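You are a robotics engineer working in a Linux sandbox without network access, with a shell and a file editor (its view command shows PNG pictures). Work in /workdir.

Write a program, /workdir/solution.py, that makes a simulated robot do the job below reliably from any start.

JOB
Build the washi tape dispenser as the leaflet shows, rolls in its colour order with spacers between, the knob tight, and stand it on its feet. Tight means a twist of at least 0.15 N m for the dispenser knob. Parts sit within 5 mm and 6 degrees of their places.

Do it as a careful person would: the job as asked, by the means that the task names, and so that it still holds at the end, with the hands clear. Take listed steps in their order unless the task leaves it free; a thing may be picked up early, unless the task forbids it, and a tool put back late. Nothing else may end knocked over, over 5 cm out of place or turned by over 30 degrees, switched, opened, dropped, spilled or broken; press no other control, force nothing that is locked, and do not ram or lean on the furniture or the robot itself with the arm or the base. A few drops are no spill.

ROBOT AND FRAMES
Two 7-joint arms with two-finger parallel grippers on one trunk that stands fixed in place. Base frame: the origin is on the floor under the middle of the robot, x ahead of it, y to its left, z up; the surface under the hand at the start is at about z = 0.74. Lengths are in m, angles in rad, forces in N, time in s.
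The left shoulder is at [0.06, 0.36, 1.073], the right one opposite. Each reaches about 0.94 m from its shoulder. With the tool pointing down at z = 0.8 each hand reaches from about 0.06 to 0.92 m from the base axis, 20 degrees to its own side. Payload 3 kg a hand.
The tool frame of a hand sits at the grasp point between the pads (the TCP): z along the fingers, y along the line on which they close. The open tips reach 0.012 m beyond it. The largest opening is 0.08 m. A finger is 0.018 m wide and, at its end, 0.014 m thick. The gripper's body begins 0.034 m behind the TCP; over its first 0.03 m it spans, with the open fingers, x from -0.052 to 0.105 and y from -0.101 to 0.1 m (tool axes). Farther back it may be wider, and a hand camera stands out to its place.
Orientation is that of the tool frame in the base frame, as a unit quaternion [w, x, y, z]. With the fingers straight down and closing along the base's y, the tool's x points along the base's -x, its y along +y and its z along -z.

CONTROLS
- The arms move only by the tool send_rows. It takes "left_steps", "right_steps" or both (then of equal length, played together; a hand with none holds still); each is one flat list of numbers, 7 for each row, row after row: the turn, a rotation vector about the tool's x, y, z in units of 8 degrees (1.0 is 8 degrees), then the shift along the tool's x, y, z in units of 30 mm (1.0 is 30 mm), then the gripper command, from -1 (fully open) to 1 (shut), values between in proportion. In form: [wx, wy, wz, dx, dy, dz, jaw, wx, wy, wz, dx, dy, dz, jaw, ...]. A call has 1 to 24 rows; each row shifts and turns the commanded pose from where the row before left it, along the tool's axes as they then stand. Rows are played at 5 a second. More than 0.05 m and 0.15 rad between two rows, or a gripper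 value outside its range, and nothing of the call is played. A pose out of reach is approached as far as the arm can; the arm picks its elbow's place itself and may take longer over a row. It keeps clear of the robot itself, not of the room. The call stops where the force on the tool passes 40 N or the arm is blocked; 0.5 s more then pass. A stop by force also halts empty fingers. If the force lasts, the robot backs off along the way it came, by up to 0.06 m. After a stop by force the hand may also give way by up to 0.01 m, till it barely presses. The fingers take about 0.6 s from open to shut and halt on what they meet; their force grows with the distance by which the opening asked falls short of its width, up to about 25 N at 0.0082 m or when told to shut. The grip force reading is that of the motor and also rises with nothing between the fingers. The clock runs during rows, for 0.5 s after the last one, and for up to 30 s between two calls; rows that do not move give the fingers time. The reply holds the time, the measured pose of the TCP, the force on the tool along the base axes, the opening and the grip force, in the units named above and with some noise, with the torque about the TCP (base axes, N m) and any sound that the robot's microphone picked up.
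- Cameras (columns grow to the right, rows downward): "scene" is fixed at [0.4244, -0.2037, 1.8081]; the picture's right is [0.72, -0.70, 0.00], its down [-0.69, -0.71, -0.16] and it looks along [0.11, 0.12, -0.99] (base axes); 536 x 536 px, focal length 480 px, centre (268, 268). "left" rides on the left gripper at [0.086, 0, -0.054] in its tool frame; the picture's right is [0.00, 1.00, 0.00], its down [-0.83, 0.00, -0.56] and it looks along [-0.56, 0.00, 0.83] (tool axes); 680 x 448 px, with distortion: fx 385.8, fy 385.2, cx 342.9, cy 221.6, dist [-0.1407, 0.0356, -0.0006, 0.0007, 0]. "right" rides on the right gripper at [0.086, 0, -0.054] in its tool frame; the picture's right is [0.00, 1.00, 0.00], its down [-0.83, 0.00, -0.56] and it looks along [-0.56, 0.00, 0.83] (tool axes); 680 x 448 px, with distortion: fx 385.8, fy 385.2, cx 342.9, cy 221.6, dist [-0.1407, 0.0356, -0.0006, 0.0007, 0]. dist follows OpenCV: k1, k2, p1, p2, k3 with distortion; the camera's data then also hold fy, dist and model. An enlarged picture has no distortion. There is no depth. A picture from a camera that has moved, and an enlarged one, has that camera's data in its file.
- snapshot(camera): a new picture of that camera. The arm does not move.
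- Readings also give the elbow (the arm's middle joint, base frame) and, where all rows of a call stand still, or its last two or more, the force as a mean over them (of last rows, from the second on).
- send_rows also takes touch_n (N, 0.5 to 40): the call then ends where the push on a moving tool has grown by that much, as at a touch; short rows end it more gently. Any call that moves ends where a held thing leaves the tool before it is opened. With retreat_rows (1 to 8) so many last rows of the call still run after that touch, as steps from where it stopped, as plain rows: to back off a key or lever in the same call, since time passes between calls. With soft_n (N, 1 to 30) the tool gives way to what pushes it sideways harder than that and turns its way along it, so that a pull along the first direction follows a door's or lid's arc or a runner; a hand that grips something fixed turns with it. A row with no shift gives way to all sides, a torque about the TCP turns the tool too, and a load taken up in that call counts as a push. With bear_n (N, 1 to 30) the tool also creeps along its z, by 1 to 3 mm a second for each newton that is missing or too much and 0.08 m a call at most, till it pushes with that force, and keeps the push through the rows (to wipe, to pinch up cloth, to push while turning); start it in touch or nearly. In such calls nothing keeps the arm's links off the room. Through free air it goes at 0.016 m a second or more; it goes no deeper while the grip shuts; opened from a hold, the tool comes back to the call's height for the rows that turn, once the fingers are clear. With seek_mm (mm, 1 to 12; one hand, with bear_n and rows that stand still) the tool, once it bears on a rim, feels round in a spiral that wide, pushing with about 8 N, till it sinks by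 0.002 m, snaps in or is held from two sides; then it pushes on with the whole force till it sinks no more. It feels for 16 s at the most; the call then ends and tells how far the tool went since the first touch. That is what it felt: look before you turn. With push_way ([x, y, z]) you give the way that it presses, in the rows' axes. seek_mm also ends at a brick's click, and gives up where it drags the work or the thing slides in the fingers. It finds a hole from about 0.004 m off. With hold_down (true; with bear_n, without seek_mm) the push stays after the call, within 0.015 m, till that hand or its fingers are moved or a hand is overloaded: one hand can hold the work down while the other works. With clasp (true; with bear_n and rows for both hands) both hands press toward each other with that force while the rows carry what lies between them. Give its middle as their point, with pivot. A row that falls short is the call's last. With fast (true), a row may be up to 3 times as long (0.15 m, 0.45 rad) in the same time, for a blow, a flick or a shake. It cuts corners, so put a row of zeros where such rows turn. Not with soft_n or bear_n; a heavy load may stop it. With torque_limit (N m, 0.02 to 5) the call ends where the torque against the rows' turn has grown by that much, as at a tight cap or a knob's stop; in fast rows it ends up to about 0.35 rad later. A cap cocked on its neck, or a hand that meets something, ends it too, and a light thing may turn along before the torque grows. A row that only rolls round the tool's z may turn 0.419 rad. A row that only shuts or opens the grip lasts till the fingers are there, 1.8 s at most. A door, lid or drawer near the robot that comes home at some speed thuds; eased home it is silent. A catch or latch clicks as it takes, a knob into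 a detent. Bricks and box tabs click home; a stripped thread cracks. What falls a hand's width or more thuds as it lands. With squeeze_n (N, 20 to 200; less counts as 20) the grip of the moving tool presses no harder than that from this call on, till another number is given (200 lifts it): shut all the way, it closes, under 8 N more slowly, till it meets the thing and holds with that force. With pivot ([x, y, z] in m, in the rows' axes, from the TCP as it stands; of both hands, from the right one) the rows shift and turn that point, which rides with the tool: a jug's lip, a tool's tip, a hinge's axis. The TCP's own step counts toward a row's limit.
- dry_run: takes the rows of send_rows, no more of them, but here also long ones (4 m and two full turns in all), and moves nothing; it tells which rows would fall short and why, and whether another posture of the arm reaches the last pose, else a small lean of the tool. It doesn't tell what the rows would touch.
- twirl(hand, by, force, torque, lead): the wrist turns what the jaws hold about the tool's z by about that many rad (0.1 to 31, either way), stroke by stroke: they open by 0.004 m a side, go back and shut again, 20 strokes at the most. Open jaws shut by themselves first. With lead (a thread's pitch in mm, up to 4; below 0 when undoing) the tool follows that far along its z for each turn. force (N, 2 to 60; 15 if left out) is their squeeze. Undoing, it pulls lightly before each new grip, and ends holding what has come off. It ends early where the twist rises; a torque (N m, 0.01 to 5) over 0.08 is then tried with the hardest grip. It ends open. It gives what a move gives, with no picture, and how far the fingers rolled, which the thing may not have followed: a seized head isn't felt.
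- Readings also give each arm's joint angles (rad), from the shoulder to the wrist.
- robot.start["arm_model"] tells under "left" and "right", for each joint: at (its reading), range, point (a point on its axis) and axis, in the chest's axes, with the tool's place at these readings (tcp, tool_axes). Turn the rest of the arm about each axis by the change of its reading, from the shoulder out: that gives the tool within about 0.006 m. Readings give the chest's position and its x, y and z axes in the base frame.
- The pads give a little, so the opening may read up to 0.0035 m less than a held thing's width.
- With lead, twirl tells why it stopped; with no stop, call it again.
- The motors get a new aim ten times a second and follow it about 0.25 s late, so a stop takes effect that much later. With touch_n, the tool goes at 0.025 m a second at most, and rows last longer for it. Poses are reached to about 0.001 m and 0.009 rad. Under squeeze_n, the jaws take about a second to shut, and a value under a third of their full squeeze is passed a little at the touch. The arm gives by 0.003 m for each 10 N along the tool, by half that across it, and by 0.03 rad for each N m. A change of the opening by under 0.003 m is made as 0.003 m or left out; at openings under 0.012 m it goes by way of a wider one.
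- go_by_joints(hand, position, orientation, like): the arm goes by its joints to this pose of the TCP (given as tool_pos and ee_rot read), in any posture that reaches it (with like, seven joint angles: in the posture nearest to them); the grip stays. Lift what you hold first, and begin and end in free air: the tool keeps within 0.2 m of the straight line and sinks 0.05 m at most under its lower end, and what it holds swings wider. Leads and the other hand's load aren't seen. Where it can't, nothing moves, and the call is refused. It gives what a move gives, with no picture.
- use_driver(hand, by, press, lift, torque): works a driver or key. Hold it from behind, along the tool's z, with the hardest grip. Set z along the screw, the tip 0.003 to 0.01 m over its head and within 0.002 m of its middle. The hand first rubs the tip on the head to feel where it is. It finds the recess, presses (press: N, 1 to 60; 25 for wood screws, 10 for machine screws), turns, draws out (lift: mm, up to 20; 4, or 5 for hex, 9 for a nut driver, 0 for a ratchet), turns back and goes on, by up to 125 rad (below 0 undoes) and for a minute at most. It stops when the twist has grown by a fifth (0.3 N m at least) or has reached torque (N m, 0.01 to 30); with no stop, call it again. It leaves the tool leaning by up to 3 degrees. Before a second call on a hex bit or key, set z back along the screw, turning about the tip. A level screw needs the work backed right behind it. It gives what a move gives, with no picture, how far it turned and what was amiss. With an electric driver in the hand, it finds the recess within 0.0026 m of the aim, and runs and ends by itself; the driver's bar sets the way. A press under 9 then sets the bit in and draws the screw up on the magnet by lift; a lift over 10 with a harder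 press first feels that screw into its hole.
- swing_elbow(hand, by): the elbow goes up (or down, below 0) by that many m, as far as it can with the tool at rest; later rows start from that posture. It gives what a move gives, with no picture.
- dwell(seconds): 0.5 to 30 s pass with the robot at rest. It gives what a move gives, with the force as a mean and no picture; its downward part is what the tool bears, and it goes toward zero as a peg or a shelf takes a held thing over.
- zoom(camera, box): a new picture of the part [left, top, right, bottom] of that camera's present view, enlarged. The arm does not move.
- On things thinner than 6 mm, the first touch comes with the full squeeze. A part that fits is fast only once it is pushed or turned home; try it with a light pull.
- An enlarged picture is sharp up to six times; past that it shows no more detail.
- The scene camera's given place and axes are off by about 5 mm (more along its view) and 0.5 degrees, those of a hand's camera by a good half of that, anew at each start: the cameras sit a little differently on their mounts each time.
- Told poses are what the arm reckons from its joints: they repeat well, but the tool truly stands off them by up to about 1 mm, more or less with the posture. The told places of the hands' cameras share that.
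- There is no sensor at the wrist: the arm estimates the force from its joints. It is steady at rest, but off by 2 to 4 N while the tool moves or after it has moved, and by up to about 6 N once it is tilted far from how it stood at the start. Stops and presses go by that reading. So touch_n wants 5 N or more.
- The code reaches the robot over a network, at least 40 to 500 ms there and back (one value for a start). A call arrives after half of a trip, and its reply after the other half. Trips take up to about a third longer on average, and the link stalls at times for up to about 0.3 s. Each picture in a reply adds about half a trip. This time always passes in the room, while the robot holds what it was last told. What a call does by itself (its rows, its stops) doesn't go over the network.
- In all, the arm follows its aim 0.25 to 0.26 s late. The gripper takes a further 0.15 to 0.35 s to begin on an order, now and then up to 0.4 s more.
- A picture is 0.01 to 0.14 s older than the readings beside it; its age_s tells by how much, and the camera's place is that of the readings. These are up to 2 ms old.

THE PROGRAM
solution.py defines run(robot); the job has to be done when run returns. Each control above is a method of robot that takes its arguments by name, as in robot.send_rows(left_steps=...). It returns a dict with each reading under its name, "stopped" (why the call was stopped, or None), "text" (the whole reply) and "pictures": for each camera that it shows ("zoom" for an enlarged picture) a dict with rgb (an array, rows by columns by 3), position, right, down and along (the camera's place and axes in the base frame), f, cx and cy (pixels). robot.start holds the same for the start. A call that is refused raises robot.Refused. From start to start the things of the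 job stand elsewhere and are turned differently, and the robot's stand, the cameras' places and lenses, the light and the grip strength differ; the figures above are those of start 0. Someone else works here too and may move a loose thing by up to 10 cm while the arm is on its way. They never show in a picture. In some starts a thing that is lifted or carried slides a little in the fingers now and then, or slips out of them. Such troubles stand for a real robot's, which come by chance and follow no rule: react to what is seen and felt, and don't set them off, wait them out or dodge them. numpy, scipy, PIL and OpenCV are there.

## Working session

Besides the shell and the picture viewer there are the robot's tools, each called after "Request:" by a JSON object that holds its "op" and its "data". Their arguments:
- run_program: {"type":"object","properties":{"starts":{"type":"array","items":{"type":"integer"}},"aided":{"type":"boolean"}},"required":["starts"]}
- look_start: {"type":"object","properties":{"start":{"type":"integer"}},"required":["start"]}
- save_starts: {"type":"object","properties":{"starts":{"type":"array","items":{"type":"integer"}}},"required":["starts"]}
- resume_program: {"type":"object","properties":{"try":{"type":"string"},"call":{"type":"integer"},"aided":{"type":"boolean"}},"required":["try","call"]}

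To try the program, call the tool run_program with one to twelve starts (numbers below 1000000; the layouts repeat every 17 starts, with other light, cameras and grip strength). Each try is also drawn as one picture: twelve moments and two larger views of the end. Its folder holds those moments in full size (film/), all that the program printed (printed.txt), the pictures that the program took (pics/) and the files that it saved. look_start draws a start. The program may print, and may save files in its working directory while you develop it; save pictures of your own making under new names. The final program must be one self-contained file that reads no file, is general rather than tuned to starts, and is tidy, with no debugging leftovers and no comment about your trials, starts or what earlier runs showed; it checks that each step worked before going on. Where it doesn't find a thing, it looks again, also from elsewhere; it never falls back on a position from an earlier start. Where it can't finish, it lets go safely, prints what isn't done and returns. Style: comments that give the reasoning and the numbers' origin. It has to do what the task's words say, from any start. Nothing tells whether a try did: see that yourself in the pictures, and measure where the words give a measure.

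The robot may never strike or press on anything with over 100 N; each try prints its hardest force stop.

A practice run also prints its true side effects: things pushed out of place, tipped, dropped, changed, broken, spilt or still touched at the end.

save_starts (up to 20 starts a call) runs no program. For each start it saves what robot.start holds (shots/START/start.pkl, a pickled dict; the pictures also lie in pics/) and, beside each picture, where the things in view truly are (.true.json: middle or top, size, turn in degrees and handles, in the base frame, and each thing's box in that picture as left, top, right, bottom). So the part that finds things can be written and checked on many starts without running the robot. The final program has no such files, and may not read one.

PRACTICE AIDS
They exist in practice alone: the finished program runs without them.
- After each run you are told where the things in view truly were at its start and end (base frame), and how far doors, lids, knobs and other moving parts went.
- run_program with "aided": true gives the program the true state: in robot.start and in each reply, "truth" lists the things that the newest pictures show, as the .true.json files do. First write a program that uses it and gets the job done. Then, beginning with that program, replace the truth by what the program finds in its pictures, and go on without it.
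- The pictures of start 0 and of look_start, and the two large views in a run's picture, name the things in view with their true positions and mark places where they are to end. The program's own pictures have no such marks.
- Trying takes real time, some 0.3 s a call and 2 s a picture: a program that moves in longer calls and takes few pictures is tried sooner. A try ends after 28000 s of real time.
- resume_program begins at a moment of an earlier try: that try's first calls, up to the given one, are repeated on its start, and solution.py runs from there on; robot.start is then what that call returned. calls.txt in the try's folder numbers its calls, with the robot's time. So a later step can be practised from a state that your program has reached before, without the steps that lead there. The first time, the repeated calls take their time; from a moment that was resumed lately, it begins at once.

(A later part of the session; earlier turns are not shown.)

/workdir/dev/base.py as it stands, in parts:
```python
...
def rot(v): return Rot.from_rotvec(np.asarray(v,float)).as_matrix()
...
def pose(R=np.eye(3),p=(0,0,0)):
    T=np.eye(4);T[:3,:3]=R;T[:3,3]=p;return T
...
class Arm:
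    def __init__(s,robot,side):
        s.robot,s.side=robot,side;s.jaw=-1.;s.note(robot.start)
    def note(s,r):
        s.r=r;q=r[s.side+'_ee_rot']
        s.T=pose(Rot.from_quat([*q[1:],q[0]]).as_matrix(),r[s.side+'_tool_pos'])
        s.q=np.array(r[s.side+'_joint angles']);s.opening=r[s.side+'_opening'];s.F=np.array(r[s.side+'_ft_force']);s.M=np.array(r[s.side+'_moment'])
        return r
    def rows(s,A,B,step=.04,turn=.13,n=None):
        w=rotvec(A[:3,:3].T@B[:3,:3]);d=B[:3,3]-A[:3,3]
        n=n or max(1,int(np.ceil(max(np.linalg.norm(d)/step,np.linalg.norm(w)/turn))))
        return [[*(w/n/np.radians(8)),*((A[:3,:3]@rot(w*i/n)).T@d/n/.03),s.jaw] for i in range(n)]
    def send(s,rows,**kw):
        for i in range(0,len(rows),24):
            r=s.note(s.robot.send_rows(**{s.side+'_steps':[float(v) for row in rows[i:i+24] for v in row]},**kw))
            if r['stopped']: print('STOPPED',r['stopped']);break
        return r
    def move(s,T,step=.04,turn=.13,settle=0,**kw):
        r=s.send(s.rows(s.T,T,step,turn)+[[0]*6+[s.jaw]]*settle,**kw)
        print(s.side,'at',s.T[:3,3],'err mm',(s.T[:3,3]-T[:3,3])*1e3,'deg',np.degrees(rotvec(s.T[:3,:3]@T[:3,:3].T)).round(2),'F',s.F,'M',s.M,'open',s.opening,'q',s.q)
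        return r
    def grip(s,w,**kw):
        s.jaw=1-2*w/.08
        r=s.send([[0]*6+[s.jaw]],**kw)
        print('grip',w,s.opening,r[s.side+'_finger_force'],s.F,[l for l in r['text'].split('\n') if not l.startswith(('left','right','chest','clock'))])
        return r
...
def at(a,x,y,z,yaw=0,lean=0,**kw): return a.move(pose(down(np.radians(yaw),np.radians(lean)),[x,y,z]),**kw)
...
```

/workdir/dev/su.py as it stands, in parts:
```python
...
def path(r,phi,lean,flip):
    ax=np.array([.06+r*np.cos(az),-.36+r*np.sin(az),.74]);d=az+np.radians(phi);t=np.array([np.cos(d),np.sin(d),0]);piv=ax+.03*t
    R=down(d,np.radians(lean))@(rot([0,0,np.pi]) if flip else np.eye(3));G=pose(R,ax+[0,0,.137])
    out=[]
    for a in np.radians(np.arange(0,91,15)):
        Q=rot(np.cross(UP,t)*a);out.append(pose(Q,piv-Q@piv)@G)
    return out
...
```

```bash
cd /workdir
python3 - <<'E'
import re
s=open('/workdir/dev/base.py').read()
s=s.replace("s.jaw=-1.;s.note(robot.start)","s.jaw=-1.;s.note(robot.start);s.C=s.T.copy()")
s=s.replace("""            if r['stopped']: print('STOPPED',r['stopped']);break
""","""            if r['stopped']: print('STOPPED',r['stopped']);s.C=s.T.copy();break
            for w in rows[i:i+24]: s.C=s.C@pose(rot(np.array(w[:3])*np.radians(8)),np.array(w[3:6])*.03)
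""")
s=s.replace("s.send(s.rows(s.T,T,step,turn)","s.send(s.rows(s.C,T,step,turn)")
open('/workdir/dev/base.py','w').write(s)
E
cat > solution.py <<'E'
import sys; sys.path.insert(0,'/workdir/dev')
from base import *
def run(robot):
    a=Arm(robot,'left');a.jaw=1
    x=np.array([.5457,.0955]);U=np.radians(8)
    def tr():
        r=a.robot.snapshot(camera='left');return {t['name'].split()[-1]:t for t in r['truth']}
    def yaws():
        t=tr();return t['axle']['yaw'],t['knob']['yaw'],t['knob']['centre'][2]
    r=at(a,*x,.885,70,step=.003);r=a.grip(.04)
    def regrip(z=.8825):
        m=int((1.9-a.q[6])/.41);a.jaw=0
        d=a.C[:3,:3].T@(np.r_[x,z]-a.C[:3,3])/.03
        a.send([[0,0,0,0,0,0,0]]);a.send([[0,0,0,*d,0]]+[[0,0,-.41/U,0,0,0,0]]*m+[[0,0,0,0,0,0,1]],squeeze_n=200);a.jaw=1
    def push(d): a.send([[0,0,0,0,0,d/.03,1]])
    for k in range(7):
        regrip();n=int((a.q[6]+3.5)/.41)
        a.send([[0,0,0,0,0,.1,1]]+[[0,0,.41/U,0,0,0,1]]*n);F=a.F.copy();push(-.003);print(k,n,F,a.T[:3,3],a.C[:3,3],yaws() if k>4 else '')
    regrip();push(.003)
    for k in range(6):
        a.send([[0,0,.2/U,0,0,0,1]]*3);print('seat',a.F,yaws())
    push(-.003)
    for d in(.003,.006,.009,.012):
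        regrip();push(d);print('press',d,a.F,yaws())
        for tq in(.1,.15,.2,.25,.3,.4,.5,.6):
            out=[]
            for rep in range(2):
                z=a.C[2,3];r=a.send([[0,0,.04/U,0,0,0,1]]*3,torque_limit=tq);out.append((bool(r['stopped']),a.F[2],a.M[2]))
                if r['stopped']: a.move(pose(a.C[:3,:3],[*x,z]))
            print('  probe',tq,out)
            if not any(o[0] for o in out):break
        print(yaws());push(-d)
    for d in(.003,.006,.009):
        regrip();a.send([[0,0,.41/U,0,0,0,1]]*2);push(d);y=yaws();a.send([[0,0,-.1/U,0,0,0,1]]*4);print('undo',d,a.F,y,yaws());a.send([[0,0,.1/U,0,0,0,1]]*8);push(-d)
    regrip();push(.008)
    for v in([.004,0],[-.004,0],[-.004,0],[.004,0],[0,.004],[0,-.004]):
        T=a.C.copy();T[:2,3]+=np.array(v)*2.5;a.move(T,step=.002)
    push(-.008)
    a.grip(.04);at(a,*x,.95,0)
E
```

```text
(no output)
```

Request:
{"op": "resume_program", "data": {"try": "007_start1", "call": 19, "aided": true}}

```text
start 1: the program ran to its end; ended at 219 s after 119 calls; force stops 0; side effects: none; picture: runs/009_start1/film.png
truly, at the start (base frame, m): dispenser axle middle [0.556, 0.09, 0.808], turned 51.0 degrees; pink washi roll middle [0.586, 0.367, 0.751], turned -85.0 degrees; spacer disc middle [0.529, -0.088, 0.753], turned -96.0 degrees; orange washi roll middle [0.499, 0.44, 0.751], turned -85.0 degrees; spacer disc middle [0.521, -0.167, 0.753], turned -96.0 degrees; yellow washi roll middle [0.593, 0.288, 0.751], turned -85.0 degrees; spacer disc middle [0.513, -0.247, 0.753], turned -96.0 degrees; green washi roll middle [0.514, 0.28, 0.751], turned -85.0 degrees; spacer disc middle [0.609, -0.096, 0.753], turned -96.0 degrees; blue washi roll middle [0.579, 0.447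, 0.751], turned -85.0 degrees; spacer disc middle [0.601, -0.175, 0.753], turned -96.0 degrees; purple washi roll middle [0.506, 0.36, 0.751], turned -85.0 degrees; tape rail middle [0.663, 0.425, 0.809], turned -85.0 degrees; dispenser side middle [0.683, -0.179, 0.756], turned 174.0 degrees; dispenser knob middle [0.672, 0.33, 0.753], turned -85.0 degrees; grey tape tray middle [0.588, 0.368, 0.757], turned -85.0 degrees
truly, at the end (base frame, m): dispenser axle middle [0.531, 0.097, 0.808], turned -108.0 degrees; pink washi roll middle [0.586, 0.367, 0.751], turned -85.0 degrees; spacer disc middle [0.529, -0.088, 0.753], turned -96.0 degrees; spacer disc middle [0.521, -0.167, 0.753], turned -96.0 degrees; yellow washi roll middle [0.593, 0.288, 0.751], turned -85.0 degrees; spacer disc middle [0.513, -0.247, 0.753], turned -96.0 degrees; green washi roll middle [0.514, 0.28, 0.751], turned -85.0 degrees; spacer disc middle [0.609, -0.096, 0.753], turned -96.0 degrees; blue washi roll middle [0.579, 0.447, 0.751], turned -85.0 degrees; spacer disc middle [0.601, -0.175, 0.753], turned -96.0 degrees; purple washi roll middle [0.506, 0.36, 0.751], turned -85.0 degrees; tape rail middle [0.663, 0.425, 0.809], turned -85.0 degrees; dispenser side middle [0.531, 0.097, 0.861], turned -106.0 degrees; dispenser knob middle [0.543, 0.095, 0.874], turned 91.0 degrees; green spacer tray middle [0.603, -0.176, 0.746], turned -96.0 degrees; grey tape tray middle [0.588, 0.368, 0.757], turned -85.0 degrees
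 [-1.1 -1.9  7. ] (22.0, 167.0, 0.875)
seat [-1.4 -2.3  6.2] (21.0, 133.0, 0.875)
seat [ 2.2 -0.8  7.1] (21.0, 98.0, 0.875)
seat [ 2.1 -2.8  6.5] (21.0, 64.0, 0.875)
seat [ 0.9 -2.   8.5] (21.0, 29.0, 0.875)
seat [ 0.6 -0.1  6.2] (21.0, -5.0, 0.875)
press 0.003 [-3.3  1.3  6.8] (21.0, -5.0, 0.875)
  probe 0.1 [(False, np.float64(4.6), np.float64(-0.09)), (False, np.float64(6.2), np.float64(-0.04))]
(20.0, -19.0, 0.874)
press 0.006 [-3.7  0.8 11.6] (21.0, -18.0, 0.875)
  probe 0.1 [(False, np.float64(12.6), np.float64(-0.03)), (False, np.float64(13.5), np.float64(-0.04))]
(21.0, -31.0, 0.874)
press 0.009 [-4.7  1.2 19.8] (20.0, -32.0, 0.874)
  probe 0.1 [(False, np.float64(20.2), np.float64(-0.1)), (False, np.float64(18.7), np.float64(-0.04))]
(20.0, -44.0, 0.874)
press 0.012 [-5.1  0.9 24.9] (20.0, -45.0, 0.874)
  probe 0.1 [(False, np.float64(25.7), np.float64(0.0)), (False, np.float64(25.1), np.float64(0.0))]
(20.0, -59.0, 0.874)
undo 0.003 [-0.2 -2.6  5.1] (-12.0, -106.0, 0.874) (-11.0, -84.0, 0.874)
undo 0.006 [-2.7 -0.6 13. ] (-59.0, -176.0, 0.874) (-59.0, -153.0, 0.874)
undo 0.009 [-1.3  1.3 17.6] (-107.0, 114.0, 0.874) (-107.0, 136.0, 0.874)
left at [0.5561 0.0939 0.883 ] err mm [ 0.4 -1.6  8.5] deg [ 0.26 -0.02 -0.18] F [-5.  -1.3 20.9] M [ 0.12  0.25 -0.08] open 0.0287 q [-0.019  0.372  0.511  2.162 -0.295  0.675  1.484]
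left at [0.549  0.0942 0.8816] err mm [ 3.3 -1.3  7.1] deg [-0.1  -0.66 -0.23] F [ 3.6 -4.2 15.7] M [ 0.32 -0.02 -0.06] open 0.0287 q [-0.021  0.351  0.513  2.201 -0.293  0.641  1.489]
left at [0.5386 0.0945 0.8816] err mm [ 2.9 -1.   7.1] deg [-0.1  -0.66 -0.23] F [ 3.3 -1.2 15.4] M [ 0.4   0.2  -0.05] open 0.0287 q [-0.021  0.33   0.52   2.232 -0.284  0.63   1.494]
left at [0.5462 0.0941 0.8821] err mm [ 0.5 -1.4  7.6] deg [ 0.15 -0.06 -0.33] F [-5.3 -1.2 16.9] M [ 0.09  0.16 -0.01] open 0.0287 q [-0.019  0.351  0.515  2.199 -0.284  0.656  1.484]
left at [0.5473 0.102  0.8825] err mm [ 1.6 -3.5  8. ] deg [-0.52 -0.84 -0.33] F [-0.7 -5.7 14.5] M [-0.11 -0.27 -0.13] open 0.0287 q [-0.037  0.335  0.515  2.224 -0.276  0.623  1.463]
left at [0.5463 0.095  0.8815] err mm [ 0.6 -0.5  7. ] deg [ 0.51 -0.03 -0.18] F [-4.   0.9 15.4] M [0.26 0.43 0.03] open 0.0287 q [-0.012  0.349  0.508  2.197 -0.288  0.658  1.489]
grip 0.04 0.0395 0.0 [ 0.9 -1.5  0.6] []
left at [0.5458 0.0952 0.9494] err mm [ 0.1 -0.3 -0.6] deg [ 0.46  0.11 -0.34] F [-0.3 -0.7 -0.9] M [ 0.06 -0.03 -0.05] open 0.0395 q [-0.162  0.223  0.674  2.176 -0.201  0.805  0.635]
```

```bash
cd /workdir; cat runs/009*/printed.txt | grep -v "STOPPED" | sed 's/np.float64//g' | awk '/^left at/{l[++n]=$0;next}{print}END{for(i=n-6;i<=n;i++)print l[i]}' | cut -c1-170 | head -70
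```

```text
grip 0.04 0.0403 0.1 [0.4 0.  1.2] []
0 13 [-0.4  0.4  5.3] [0.5466 0.0948 0.8817] [0.5457 0.0955 0.8825] 
1 11 [ 0.2 -2.1  7.1] [0.5461 0.0947 0.8818] [0.5457 0.0955 0.8825] 
2 11 [ 2.1 -1.4  5.4] [0.5463 0.0948 0.8817] [0.5457 0.0955 0.8825] 
3 11 [-0.7  0.2  7.4] [0.5462 0.095  0.8821] [0.5457 0.0955 0.8825] 
4 11 [-0.2 -1.1  8.7] [0.546  0.0951 0.8818] [0.5457 0.0955 0.8825] 
5 11 [ 0.9 -2.   7.1] [0.546  0.0951 0.8818] [0.5457 0.0955 0.8825] (26.0, 100.0, 0.876)
6 11 [ 0.6 -0.4  5. ] [0.5459 0.0954 0.8819] [0.5457 0.0955 0.8825] (23.0, -158.0, 0.876)
seat [-1.1 -1.9  7. ] (22.0, 167.0, 0.875)
seat [-1.4 -2.3  6.2] (21.0, 133.0, 0.875)
seat [ 2.2 -0.8  7.1] (21.0, 98.0, 0.875)
seat [ 2.1 -2.8  6.5] (21.0, 64.0, 0.875)
seat [ 0.9 -2.   8.5] (21.0, 29.0, 0.875)
seat [ 0.6 -0.1  6.2] (21.0, -5.0, 0.875)
press 0.003 [-3.3  1.3  6.8] (21.0, -5.0, 0.875)
  probe 0.1 [(False, (4.6), (-0.09)), (False, (6.2), (-0.04))]
(20.0, -19.0, 0.874)
press 0.006 [-3.7  0.8 11.6] (21.0, -18.0, 0.875)
  probe 0.1 [(False, (12.6), (-0.03)), (False, (13.5), (-0.04))]
(21.0, -31.0, 0.874)
press 0.009 [-4.7  1.2 19.8] (20.0, -32.0, 0.874)
  probe 0.1 [(False, (20.2), (-0.1)), (False, (18.7), (-0.04))]
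(20.0, -44.0, 0.874)
press 0.012 [-5.1  0.9 24.9] (20.0, -45.0, 0.874)
  probe 0.1 [(False, (25.7), (0.0)), (False, (25.1), (0.0))]
(20.0, -59.0, 0.874)
undo 0.003 [-0.2 -2.6  5.1] (-12.0, -106.0, 0.874) (-11.0, -84.0, 0.874)
undo 0.006 [-2.7 -0.6 13. ] (-59.0, -176.0, 0.874) (-59.0, -153.0, 0.874)
undo 0.009 [-1.3  1.3 17.6] (-107.0, 114.0, 0.874) (-107.0, 136.0, 0.874)
grip 0.04 0.0395 0.0 [ 0.9 -1.5  0.6] []
left at [0.5561 0.0939 0.883 ] err mm [ 0.4 -1.6  8.5] deg [ 0.26 -0.02 -0.18] F [-5.  -1.3 20.9] M [ 0.12  0.25 -0.08] open 0.0287 q [-0.019  0.372  0.511  2.162 -0.295 
left at [0.549  0.0942 0.8816] err mm [ 3.3 -1.3  7.1] deg [-0.1  -0.66 -0.23] F [ 3.6 -4.2 15.7] M [ 0.32 -0.02 -0.06] open 0.0287 q [-0.021  0.351  0.513  2.201 -0.293 
left at [0.5386 0.0945 0.8816] err mm [ 2.9 -1.   7.1] deg [-0.1  -0.66 -0.23] F [ 3.3 -1.2 15.4] M [ 0.4   0.2  -0.05] open 0.0287 q [-0.021  0.33   0.52   2.232 -0.284 
left at [0.5462 0.0941 0.8821] err mm [ 0.5 -1.4  7.6] deg [ 0.15 -0.06 -0.33] F [-5.3 -1.2 16.9] M [ 0.09  0.16 -0.01] open 0.0287 q [-0.019  0.351  0.515  2.199 -0.284 
left at [0.5473 0.102  0.8825] err mm [ 1.6 -3.5  8. ] deg [-0.52 -0.84 -0.33] F [-0.7 -5.7 14.5] M [-0.11 -0.27 -0.13] open 0.0287 q [-0.037  0.335  0.515  2.224 -0.276 
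left at [0.5463 0.095  0.8815] err mm [ 0.6 -0.5  7. ] deg [ 0.51 -0.03 -0.18] F [-4.   0.9 15.4] M [0.26 0.43 0.03] open 0.0287 q [-0.012  0.349  0.508  2.197 -0.288  0.
left at [0.5458 0.0952 0.9494] err mm [ 0.1 -0.3 -0.6] deg [ 0.46  0.11 -0.34] F [-0.3 -0.7 -0.9] M [ 0.06 -0.03 -0.05] open 0.0395 q [-0.162  0.223  0.674  2.176 -0.201 
```

```bash
cd /workdir && ls && ls runs dev view | head -100
```

```text
dev
pics
runs
shots
solution.py
start0
view
dev:
__pycache__
base.py
cal1.pkl
fit.py
m1.py
m2.py
m3.py
m4.py
ortho.py
sheet.py
su.py

runs:
002_start3
003_start1
004_start1
005_start1
006_start1
007_start1
008_start1
009_start1

view:
a.png
b.png
sc0.png
sc1.png
sc2.png
```

```bash
cd /workdir && cat dev/base.py && cat solution.py && cat dev/fit.py
```

```text
import numpy as np, cv2, pickle
from scipy.spatial.transform import Rotation as Rot
np.set_printoptions(precision=4,suppress=True,linewidth=200)
UP=np.array([0,0,1.])
def rot(v): return Rot.from_rotvec(np.asarray(v,float)).as_matrix()
def rotvec(R): return Rot.from_matrix(R).as_rotvec()
def pose(R=np.eye(3),p=(0,0,0)):
    T=np.eye(4);T[:3,:3]=R;T[:3,3]=p;return T
def inv(T): return pose(T[:3,:3].T,-T[:3,:3].T@T[:3,3])
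def apply(T,P): return np.asarray(P)@T[:3,:3].T+T[:3,3]
def down(yaw=0.,lean=0.,roll=0.):
    return rot([0,0,yaw])@rot([0,-lean,0])@rot([roll,0,0])@np.diag([-1.,1,-1])
class Chain:
    def __init__(s,m,chest):
        s.q0=np.array(m['at']);s.lim=np.array(m['range']);s.pt=np.array(m['point'])+chest
        s.ax=np.array(m['axis']);s.ax/=np.linalg.norm(s.ax,axis=1)[:,None]
        s.T0=pose(Rot.from_matrix(np.array(m['tool_axes']).T).as_matrix(),np.array(m['tcp'])+chest)
    def fk(s,q):
        T=np.eye(4);P=[];A=[]
        Rs=Rot.from_rotvec(s.ax*(q-s.q0)[:,None]).as_matrix()
        for i in range(7):
            P.append(apply(T,s.pt[i]));A.append(T[:3,:3]@s.ax[i])
            T=T@pose(Rs[i],s.pt[i]-Rs[i]@s.pt[i])
        return T@s.T0,np.array(P),np.array(A)
class Arm:
    def __init__(s,robot,side):
        s.robot,s.side=robot,side;s.jaw=-1.;s.note(robot.start);s.C=s.T.copy()
    def note(s,r):
        s.r=r;q=r[s.side+'_ee_rot']
        s.T=pose(Rot.from_quat([*q[1:],q[0]]).as_matrix(),r[s.side+'_tool_pos'])
        s.q=np.array(r[s.side+'_joint angles']);s.opening=r[s.side+'_opening'];s.F=np.array(r[s.side+'_ft_force']);s.M=np.array(r[s.side+'_moment'])
        return r
    def rows(s,A,B,step=.04,turn=.13,n=None):
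        w=rotvec(A[:3,:3].T@B[:3,:3]);d=B[:3,3]-A[:3,3]
        n=n or max(1,int(np.ceil(max(np.linalg.norm(d)/step,np.linalg.norm(w)/turn))))
        return [[*(w/n/np.radians(8)),*((A[:3,:3]@rot(w*i/n)).T@d/n/.03),s.jaw] for i in range(n)]
    def send(s,rows,**kw):
        for i in range(0,len(rows),24):
            r=s.note(s.robot.send_rows(**{s.side+'_steps':[float(v) for row in rows[i:i+24] for v in row]},**kw))
            if r['stopped']: print('STOPPED',r['stopped']);s.C=s.T.copy();break
            for w in rows[i:i+24]: s.C=s.C@pose(rot(np.array(w[:3])*np.radians(8)),np.array(w[3:6])*.03)
        return r
    def move(s,T,step=.04,turn=.13,settle=0,**kw):
        r=s.send(s.rows(s.C,T,step,turn)+[[0]*6+[s.jaw]]*settle,**kw)
        print(s.side,'at',s.T[:3,3],'err mm',(s.T[:3,3]-T[:3,3])*1e3,'deg',np.degrees(rotvec(s.T[:3,:3]@T[:3,:3].T)).round(2),'F',s.F,'M',s.M,'open',s.opening,'q',s.q)
        return r
    def grip(s,w,**kw):
        s.jaw=1-2*w/.08
        r=s.send([[0]*6+[s.jaw]],**kw)
        print('grip',w,s.opening,r[s.side+'_finger_force'],s.F,[l for l in r['text'].split('\n') if not l.startswith(('left','right','chest','clock'))])
        return r
MOUNT=pose(np.array([[0,1,0],[-.827,0,-.562],[-.562,0,.827]]).T,[.086,0,-.054])
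def cam_pose(p): return pose(np.array([p['right'],p['down'],p['along']]).T,p['position'])
def project(p,P,T=None):
    T=cam_pose(p) if T is None else T
    Q=(np.asarray(P)-T[:3,3])@T[:3,:3];x=Q[...,0]/Q[...,2];y=Q[...,1]/Q[...,2]
    if 'dist' in p:
        k1,k2,p1,p2,k3=p['dist'];r=x*x+y*y;k=1+r*(k1+r*(k2+r*k3))
        x,y=x*k+2*p1*x*y+p2*(r+2*x*x),y*k+p1*(r+2*y*y)+2*p2*x*y
    return np.stack([p['f']*x+p['cx'],p.get('fy',p['f'])*y+p['cy']],-1)
def aim(P,dist,yaw,lean=0,off=0):
    """tool pose whose camera sees P at dist, off rad above the picture's middle"""
    R=down(yaw,lean);C=R@MOUNT[:3,:3]
    d=C@np.array([0,-np.sin(off),np.cos(off)])
    return pose(R,np.asarray(P)-dist*d-R@MOUNT[:3,3])
def extra(r): return [l for l in r['text'].split('\n') if not l.startswith(('left_','right_','chest','clock','left joints','right joints'))]
def tru(r,*names): return [(t['name'],t['centre'],t['yaw'],t['tilt']) for t in r.get('truth',[]) if any(n in t['name'] for n in names)]
LOG=[]
def shot(a,tag):
    r=a.robot.snapshot(camera=a.side);LOG.append((tag,a.side,a.T.copy(),r['pictures'][a.side]))
    pickle.dump(LOG,open('log.pkl','wb'));return r
def at(a,x,y,z,yaw=0,lean=0,**kw): return a.move(pose(down(np.radians(yaw),np.radians(lean)),[x,y,z]),**kw)
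def ik(ch,T,q,n=40,k=.3):
    q=q.copy();mid=ch.lim.mean(1);half=(ch.lim[:,1]-ch.lim[:,0])/2
    for it in range(n):
        A,P,X=ch.fk(q);e=np.r_[T[:3,3]-A[:3,3],.3*rotvec(T[:3,:3]@A[:3,:3].T)]
        J=np.vstack([np.cross(X,A[:3,3]-P).T,.3*X.T]);Jp=J.T@np.linalg.inv(J@J.T+1e-4*np.eye(6))
        g=-k*((q-mid)/half)**5*(it<n-5)
        d=Jp@e+(np.eye(7)-Jp@J)@g;d*=min(1,.3/(abs(d).max()+1e-9))
        q=np.clip(q+d,*ch.lim.T);q[3]=max(q[3],.48)
    return q,np.linalg.norm(e)
import sys; sys.path.insert(0,'/workdir/dev')
from base import *
def run(robot):
    a=Arm(robot,'left');a.jaw=1
    x=np.array([.5457,.0955]);U=np.radians(8)
    def tr():
        r=a.robot.snapshot(camera='left');return {t['name'].split()[-1]:t for t in r['truth']}
    def yaws():
        t=tr();return t['axle']['yaw'],t['knob']['yaw'],t['knob']['centre'][2]
    r=at(a,*x,.885,70,step=.003);r=a.grip(.04)
    def regrip(z=.8825):
        m=int((1.9-a.q[6])/.41);a.jaw=0
        d=a.C[:3,:3].T@(np.r_[x,z]-a.C[:3,3])/.03
        a.send([[0,0,0,0,0,0,0]]);a.send([[0,0,0,*d,0]]+[[0,0,-.41/U,0,0,0,0]]*m+[[0,0,0,0,0,0,1]],squeeze_n=200);a.jaw=1
    def push(d): a.send([[0,0,0,0,0,d/.03,1]])
    for k in range(7):
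        regrip();n=int((a.q[6]+3.5)/.41)
        a.send([[0,0,0,0,0,.1,1]]+[[0,0,.41/U,0,0,0,1]]*n);F=a.F.copy();push(-.003);print(k,n,F,a.T[:3,3],a.C[:3,3],yaws() if k>4 else '')
    regrip();push(.003)
    for k in range(6):
        a.send([[0,0,.2/U,0,0,0,1]]*3);print('seat',a.F,yaws())
    push(-.003)
    for d in(.003,.006,.009,.012):
        regrip();push(d);print('press',d,a.F,yaws())
        for tq in(.1,.15,.2,.25,.3,.4,.5,.6):
            out=[]
            for rep in range(2):
                z=a.C[2,3];r=a.send([[0,0,.04/U,0,0,0,1]]*3,torque_limit=tq);out.append((bool(r['stopped']),a.F[2],a.M[2]))
                if r['stopped']: a.move(pose(a.C[:3,:3],[*x,z]))
            print('  probe',tq,out)
            if not any(o[0] for o in out):break
        print(yaws());push(-d)
    for d in(.003,.006,.009):
        regrip();a.send([[0,0,.41/U,0,0,0,1]]*2);push(d);y=yaws();a.send([[0,0,-.1/U,0,0,0,1]]*4);print('undo',d,a.F,y,yaws());a.send([[0,0,.1/U,0,0,0,1]]*8);push(-d)
    regrip();push(.008)
    for v in([.004,0],[-.004,0],[-.004,0],[.004,0],[0,.004],[0,-.004]):
        T=a.C.copy();T[:2,3]+=np.array(v)*2.5;a.move(T,step=.002)
    push(-.008)
    a.grip(.04);at(a,*x,.95,0)
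from base import *
from scipy.optimize import least_squares
def fimg(p,s=0.8):
    if 'img' not in p: p['img']=cv2.GaussianBlur(p['rgb'].astype(np.float32),(0,0),s)
    return p['img']
def circle(r,z,n=72,c=(0,0)):
    a=np.arange(n)*2*np.pi/n;N=np.stack([np.cos(a),np.sin(a),0*a],1)
    return N*r+[c[0],c[1],z],np.stack([-N[:,1],N[:,0],0*a],1),N
def rim(r,z0,z1,eye,inner=False,n=72,c=(0,0)):
    P,Tn,N=circle(r,z1,n,c)
    if inner:N=-N
    face=((eye-P)*N).sum(1)>0
    P[face,2]=z0
    return P,Tn
def edges(p,Tc,P,Tn,w):
    """w in metres"""
    u=project(p,P,Tc);t=project(p,P+1e-4*Tn,Tc)-u;t/=np.linalg.norm(t,axis=1)[:,None];n=np.stack([-t[:,1],t[:,0]],1)
    d=np.linalg.norm(P-Tc[:3,3],axis=1).mean();W=max(2.5,w/d*p['f'])
    s=np.arange(-W-1,W+1.01,.5);im=fimg(p);prof=0
    for k in(-1.5,0,1.5):
        X=(u[:,None]+s[None,:,None]*n[:,None]+k*t[:,None]).astype(np.float32)
        prof=prof+cv2.remap(im,X[...,0],X[...,1],cv2.INTER_CUBIC)/3
    g=np.linalg.norm(prof[:,2:]-prof[:,:-2],axis=2);s=s[1:-1]
    i=g[:,1:-1].argmax(1)+1;k=np.arange(len(P));a,b,c=g[k,i-1],g[k,i],g[k,i+1]
    off=s[i]+.5*np.clip(.5*(a-c)/np.minimum(a-2*b+c,-1e-6),-1,1)
    H,Wd=im.shape[:2]
    ok=(b>3)&(b>=a)&(b>=c)&(u[:,0]>W)&(u[:,0]<Wd-W)&(u[:,1]>W)&(u[:,1]<H-W)
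    return u+off[:,None]*n,n,ok,d/p['f']
def fit(x,model,ws,prior=None,verbose=True):
    """model(x,xref)-> list of (pic,Tcam,P,Tn)"""
    x=np.array(x,float)
    for w in ws:
        x0=x.copy();E=[edges(p,Tc,P,Tn,w) for p,Tc,P,Tn in model(x,x0)]
        def res(x,split=False):
            r=[((project(p,P,Tc)-e)*n).sum(1)[ok]*sc*1e3 for (p,Tc,P,Tn),(e,n,ok,sc) in zip(model(x,x0),E)]
            if split:return r
            return np.concatenate(r+([prior(x)] if prior else []))
        x=least_squares(res,x,loss='cauchy',f_scale=max(.08,w*1e3/5),max_nfev=15).x
    if verbose: print('rms',np.array([np.median(abs(r)) if len(r) else -1 for r in res(x,True)]).round(3))
    return x
def draw(p,Tc,P,im=None,col=(255,0,0)):
    im=p['rgb'].copy() if im is None else im
    for u in project(p,P,Tc): cv2.circle(im,tuple(int(round(v*16)) for v in u),16,col,-1,cv2.LINE_AA,4)
    return im
```

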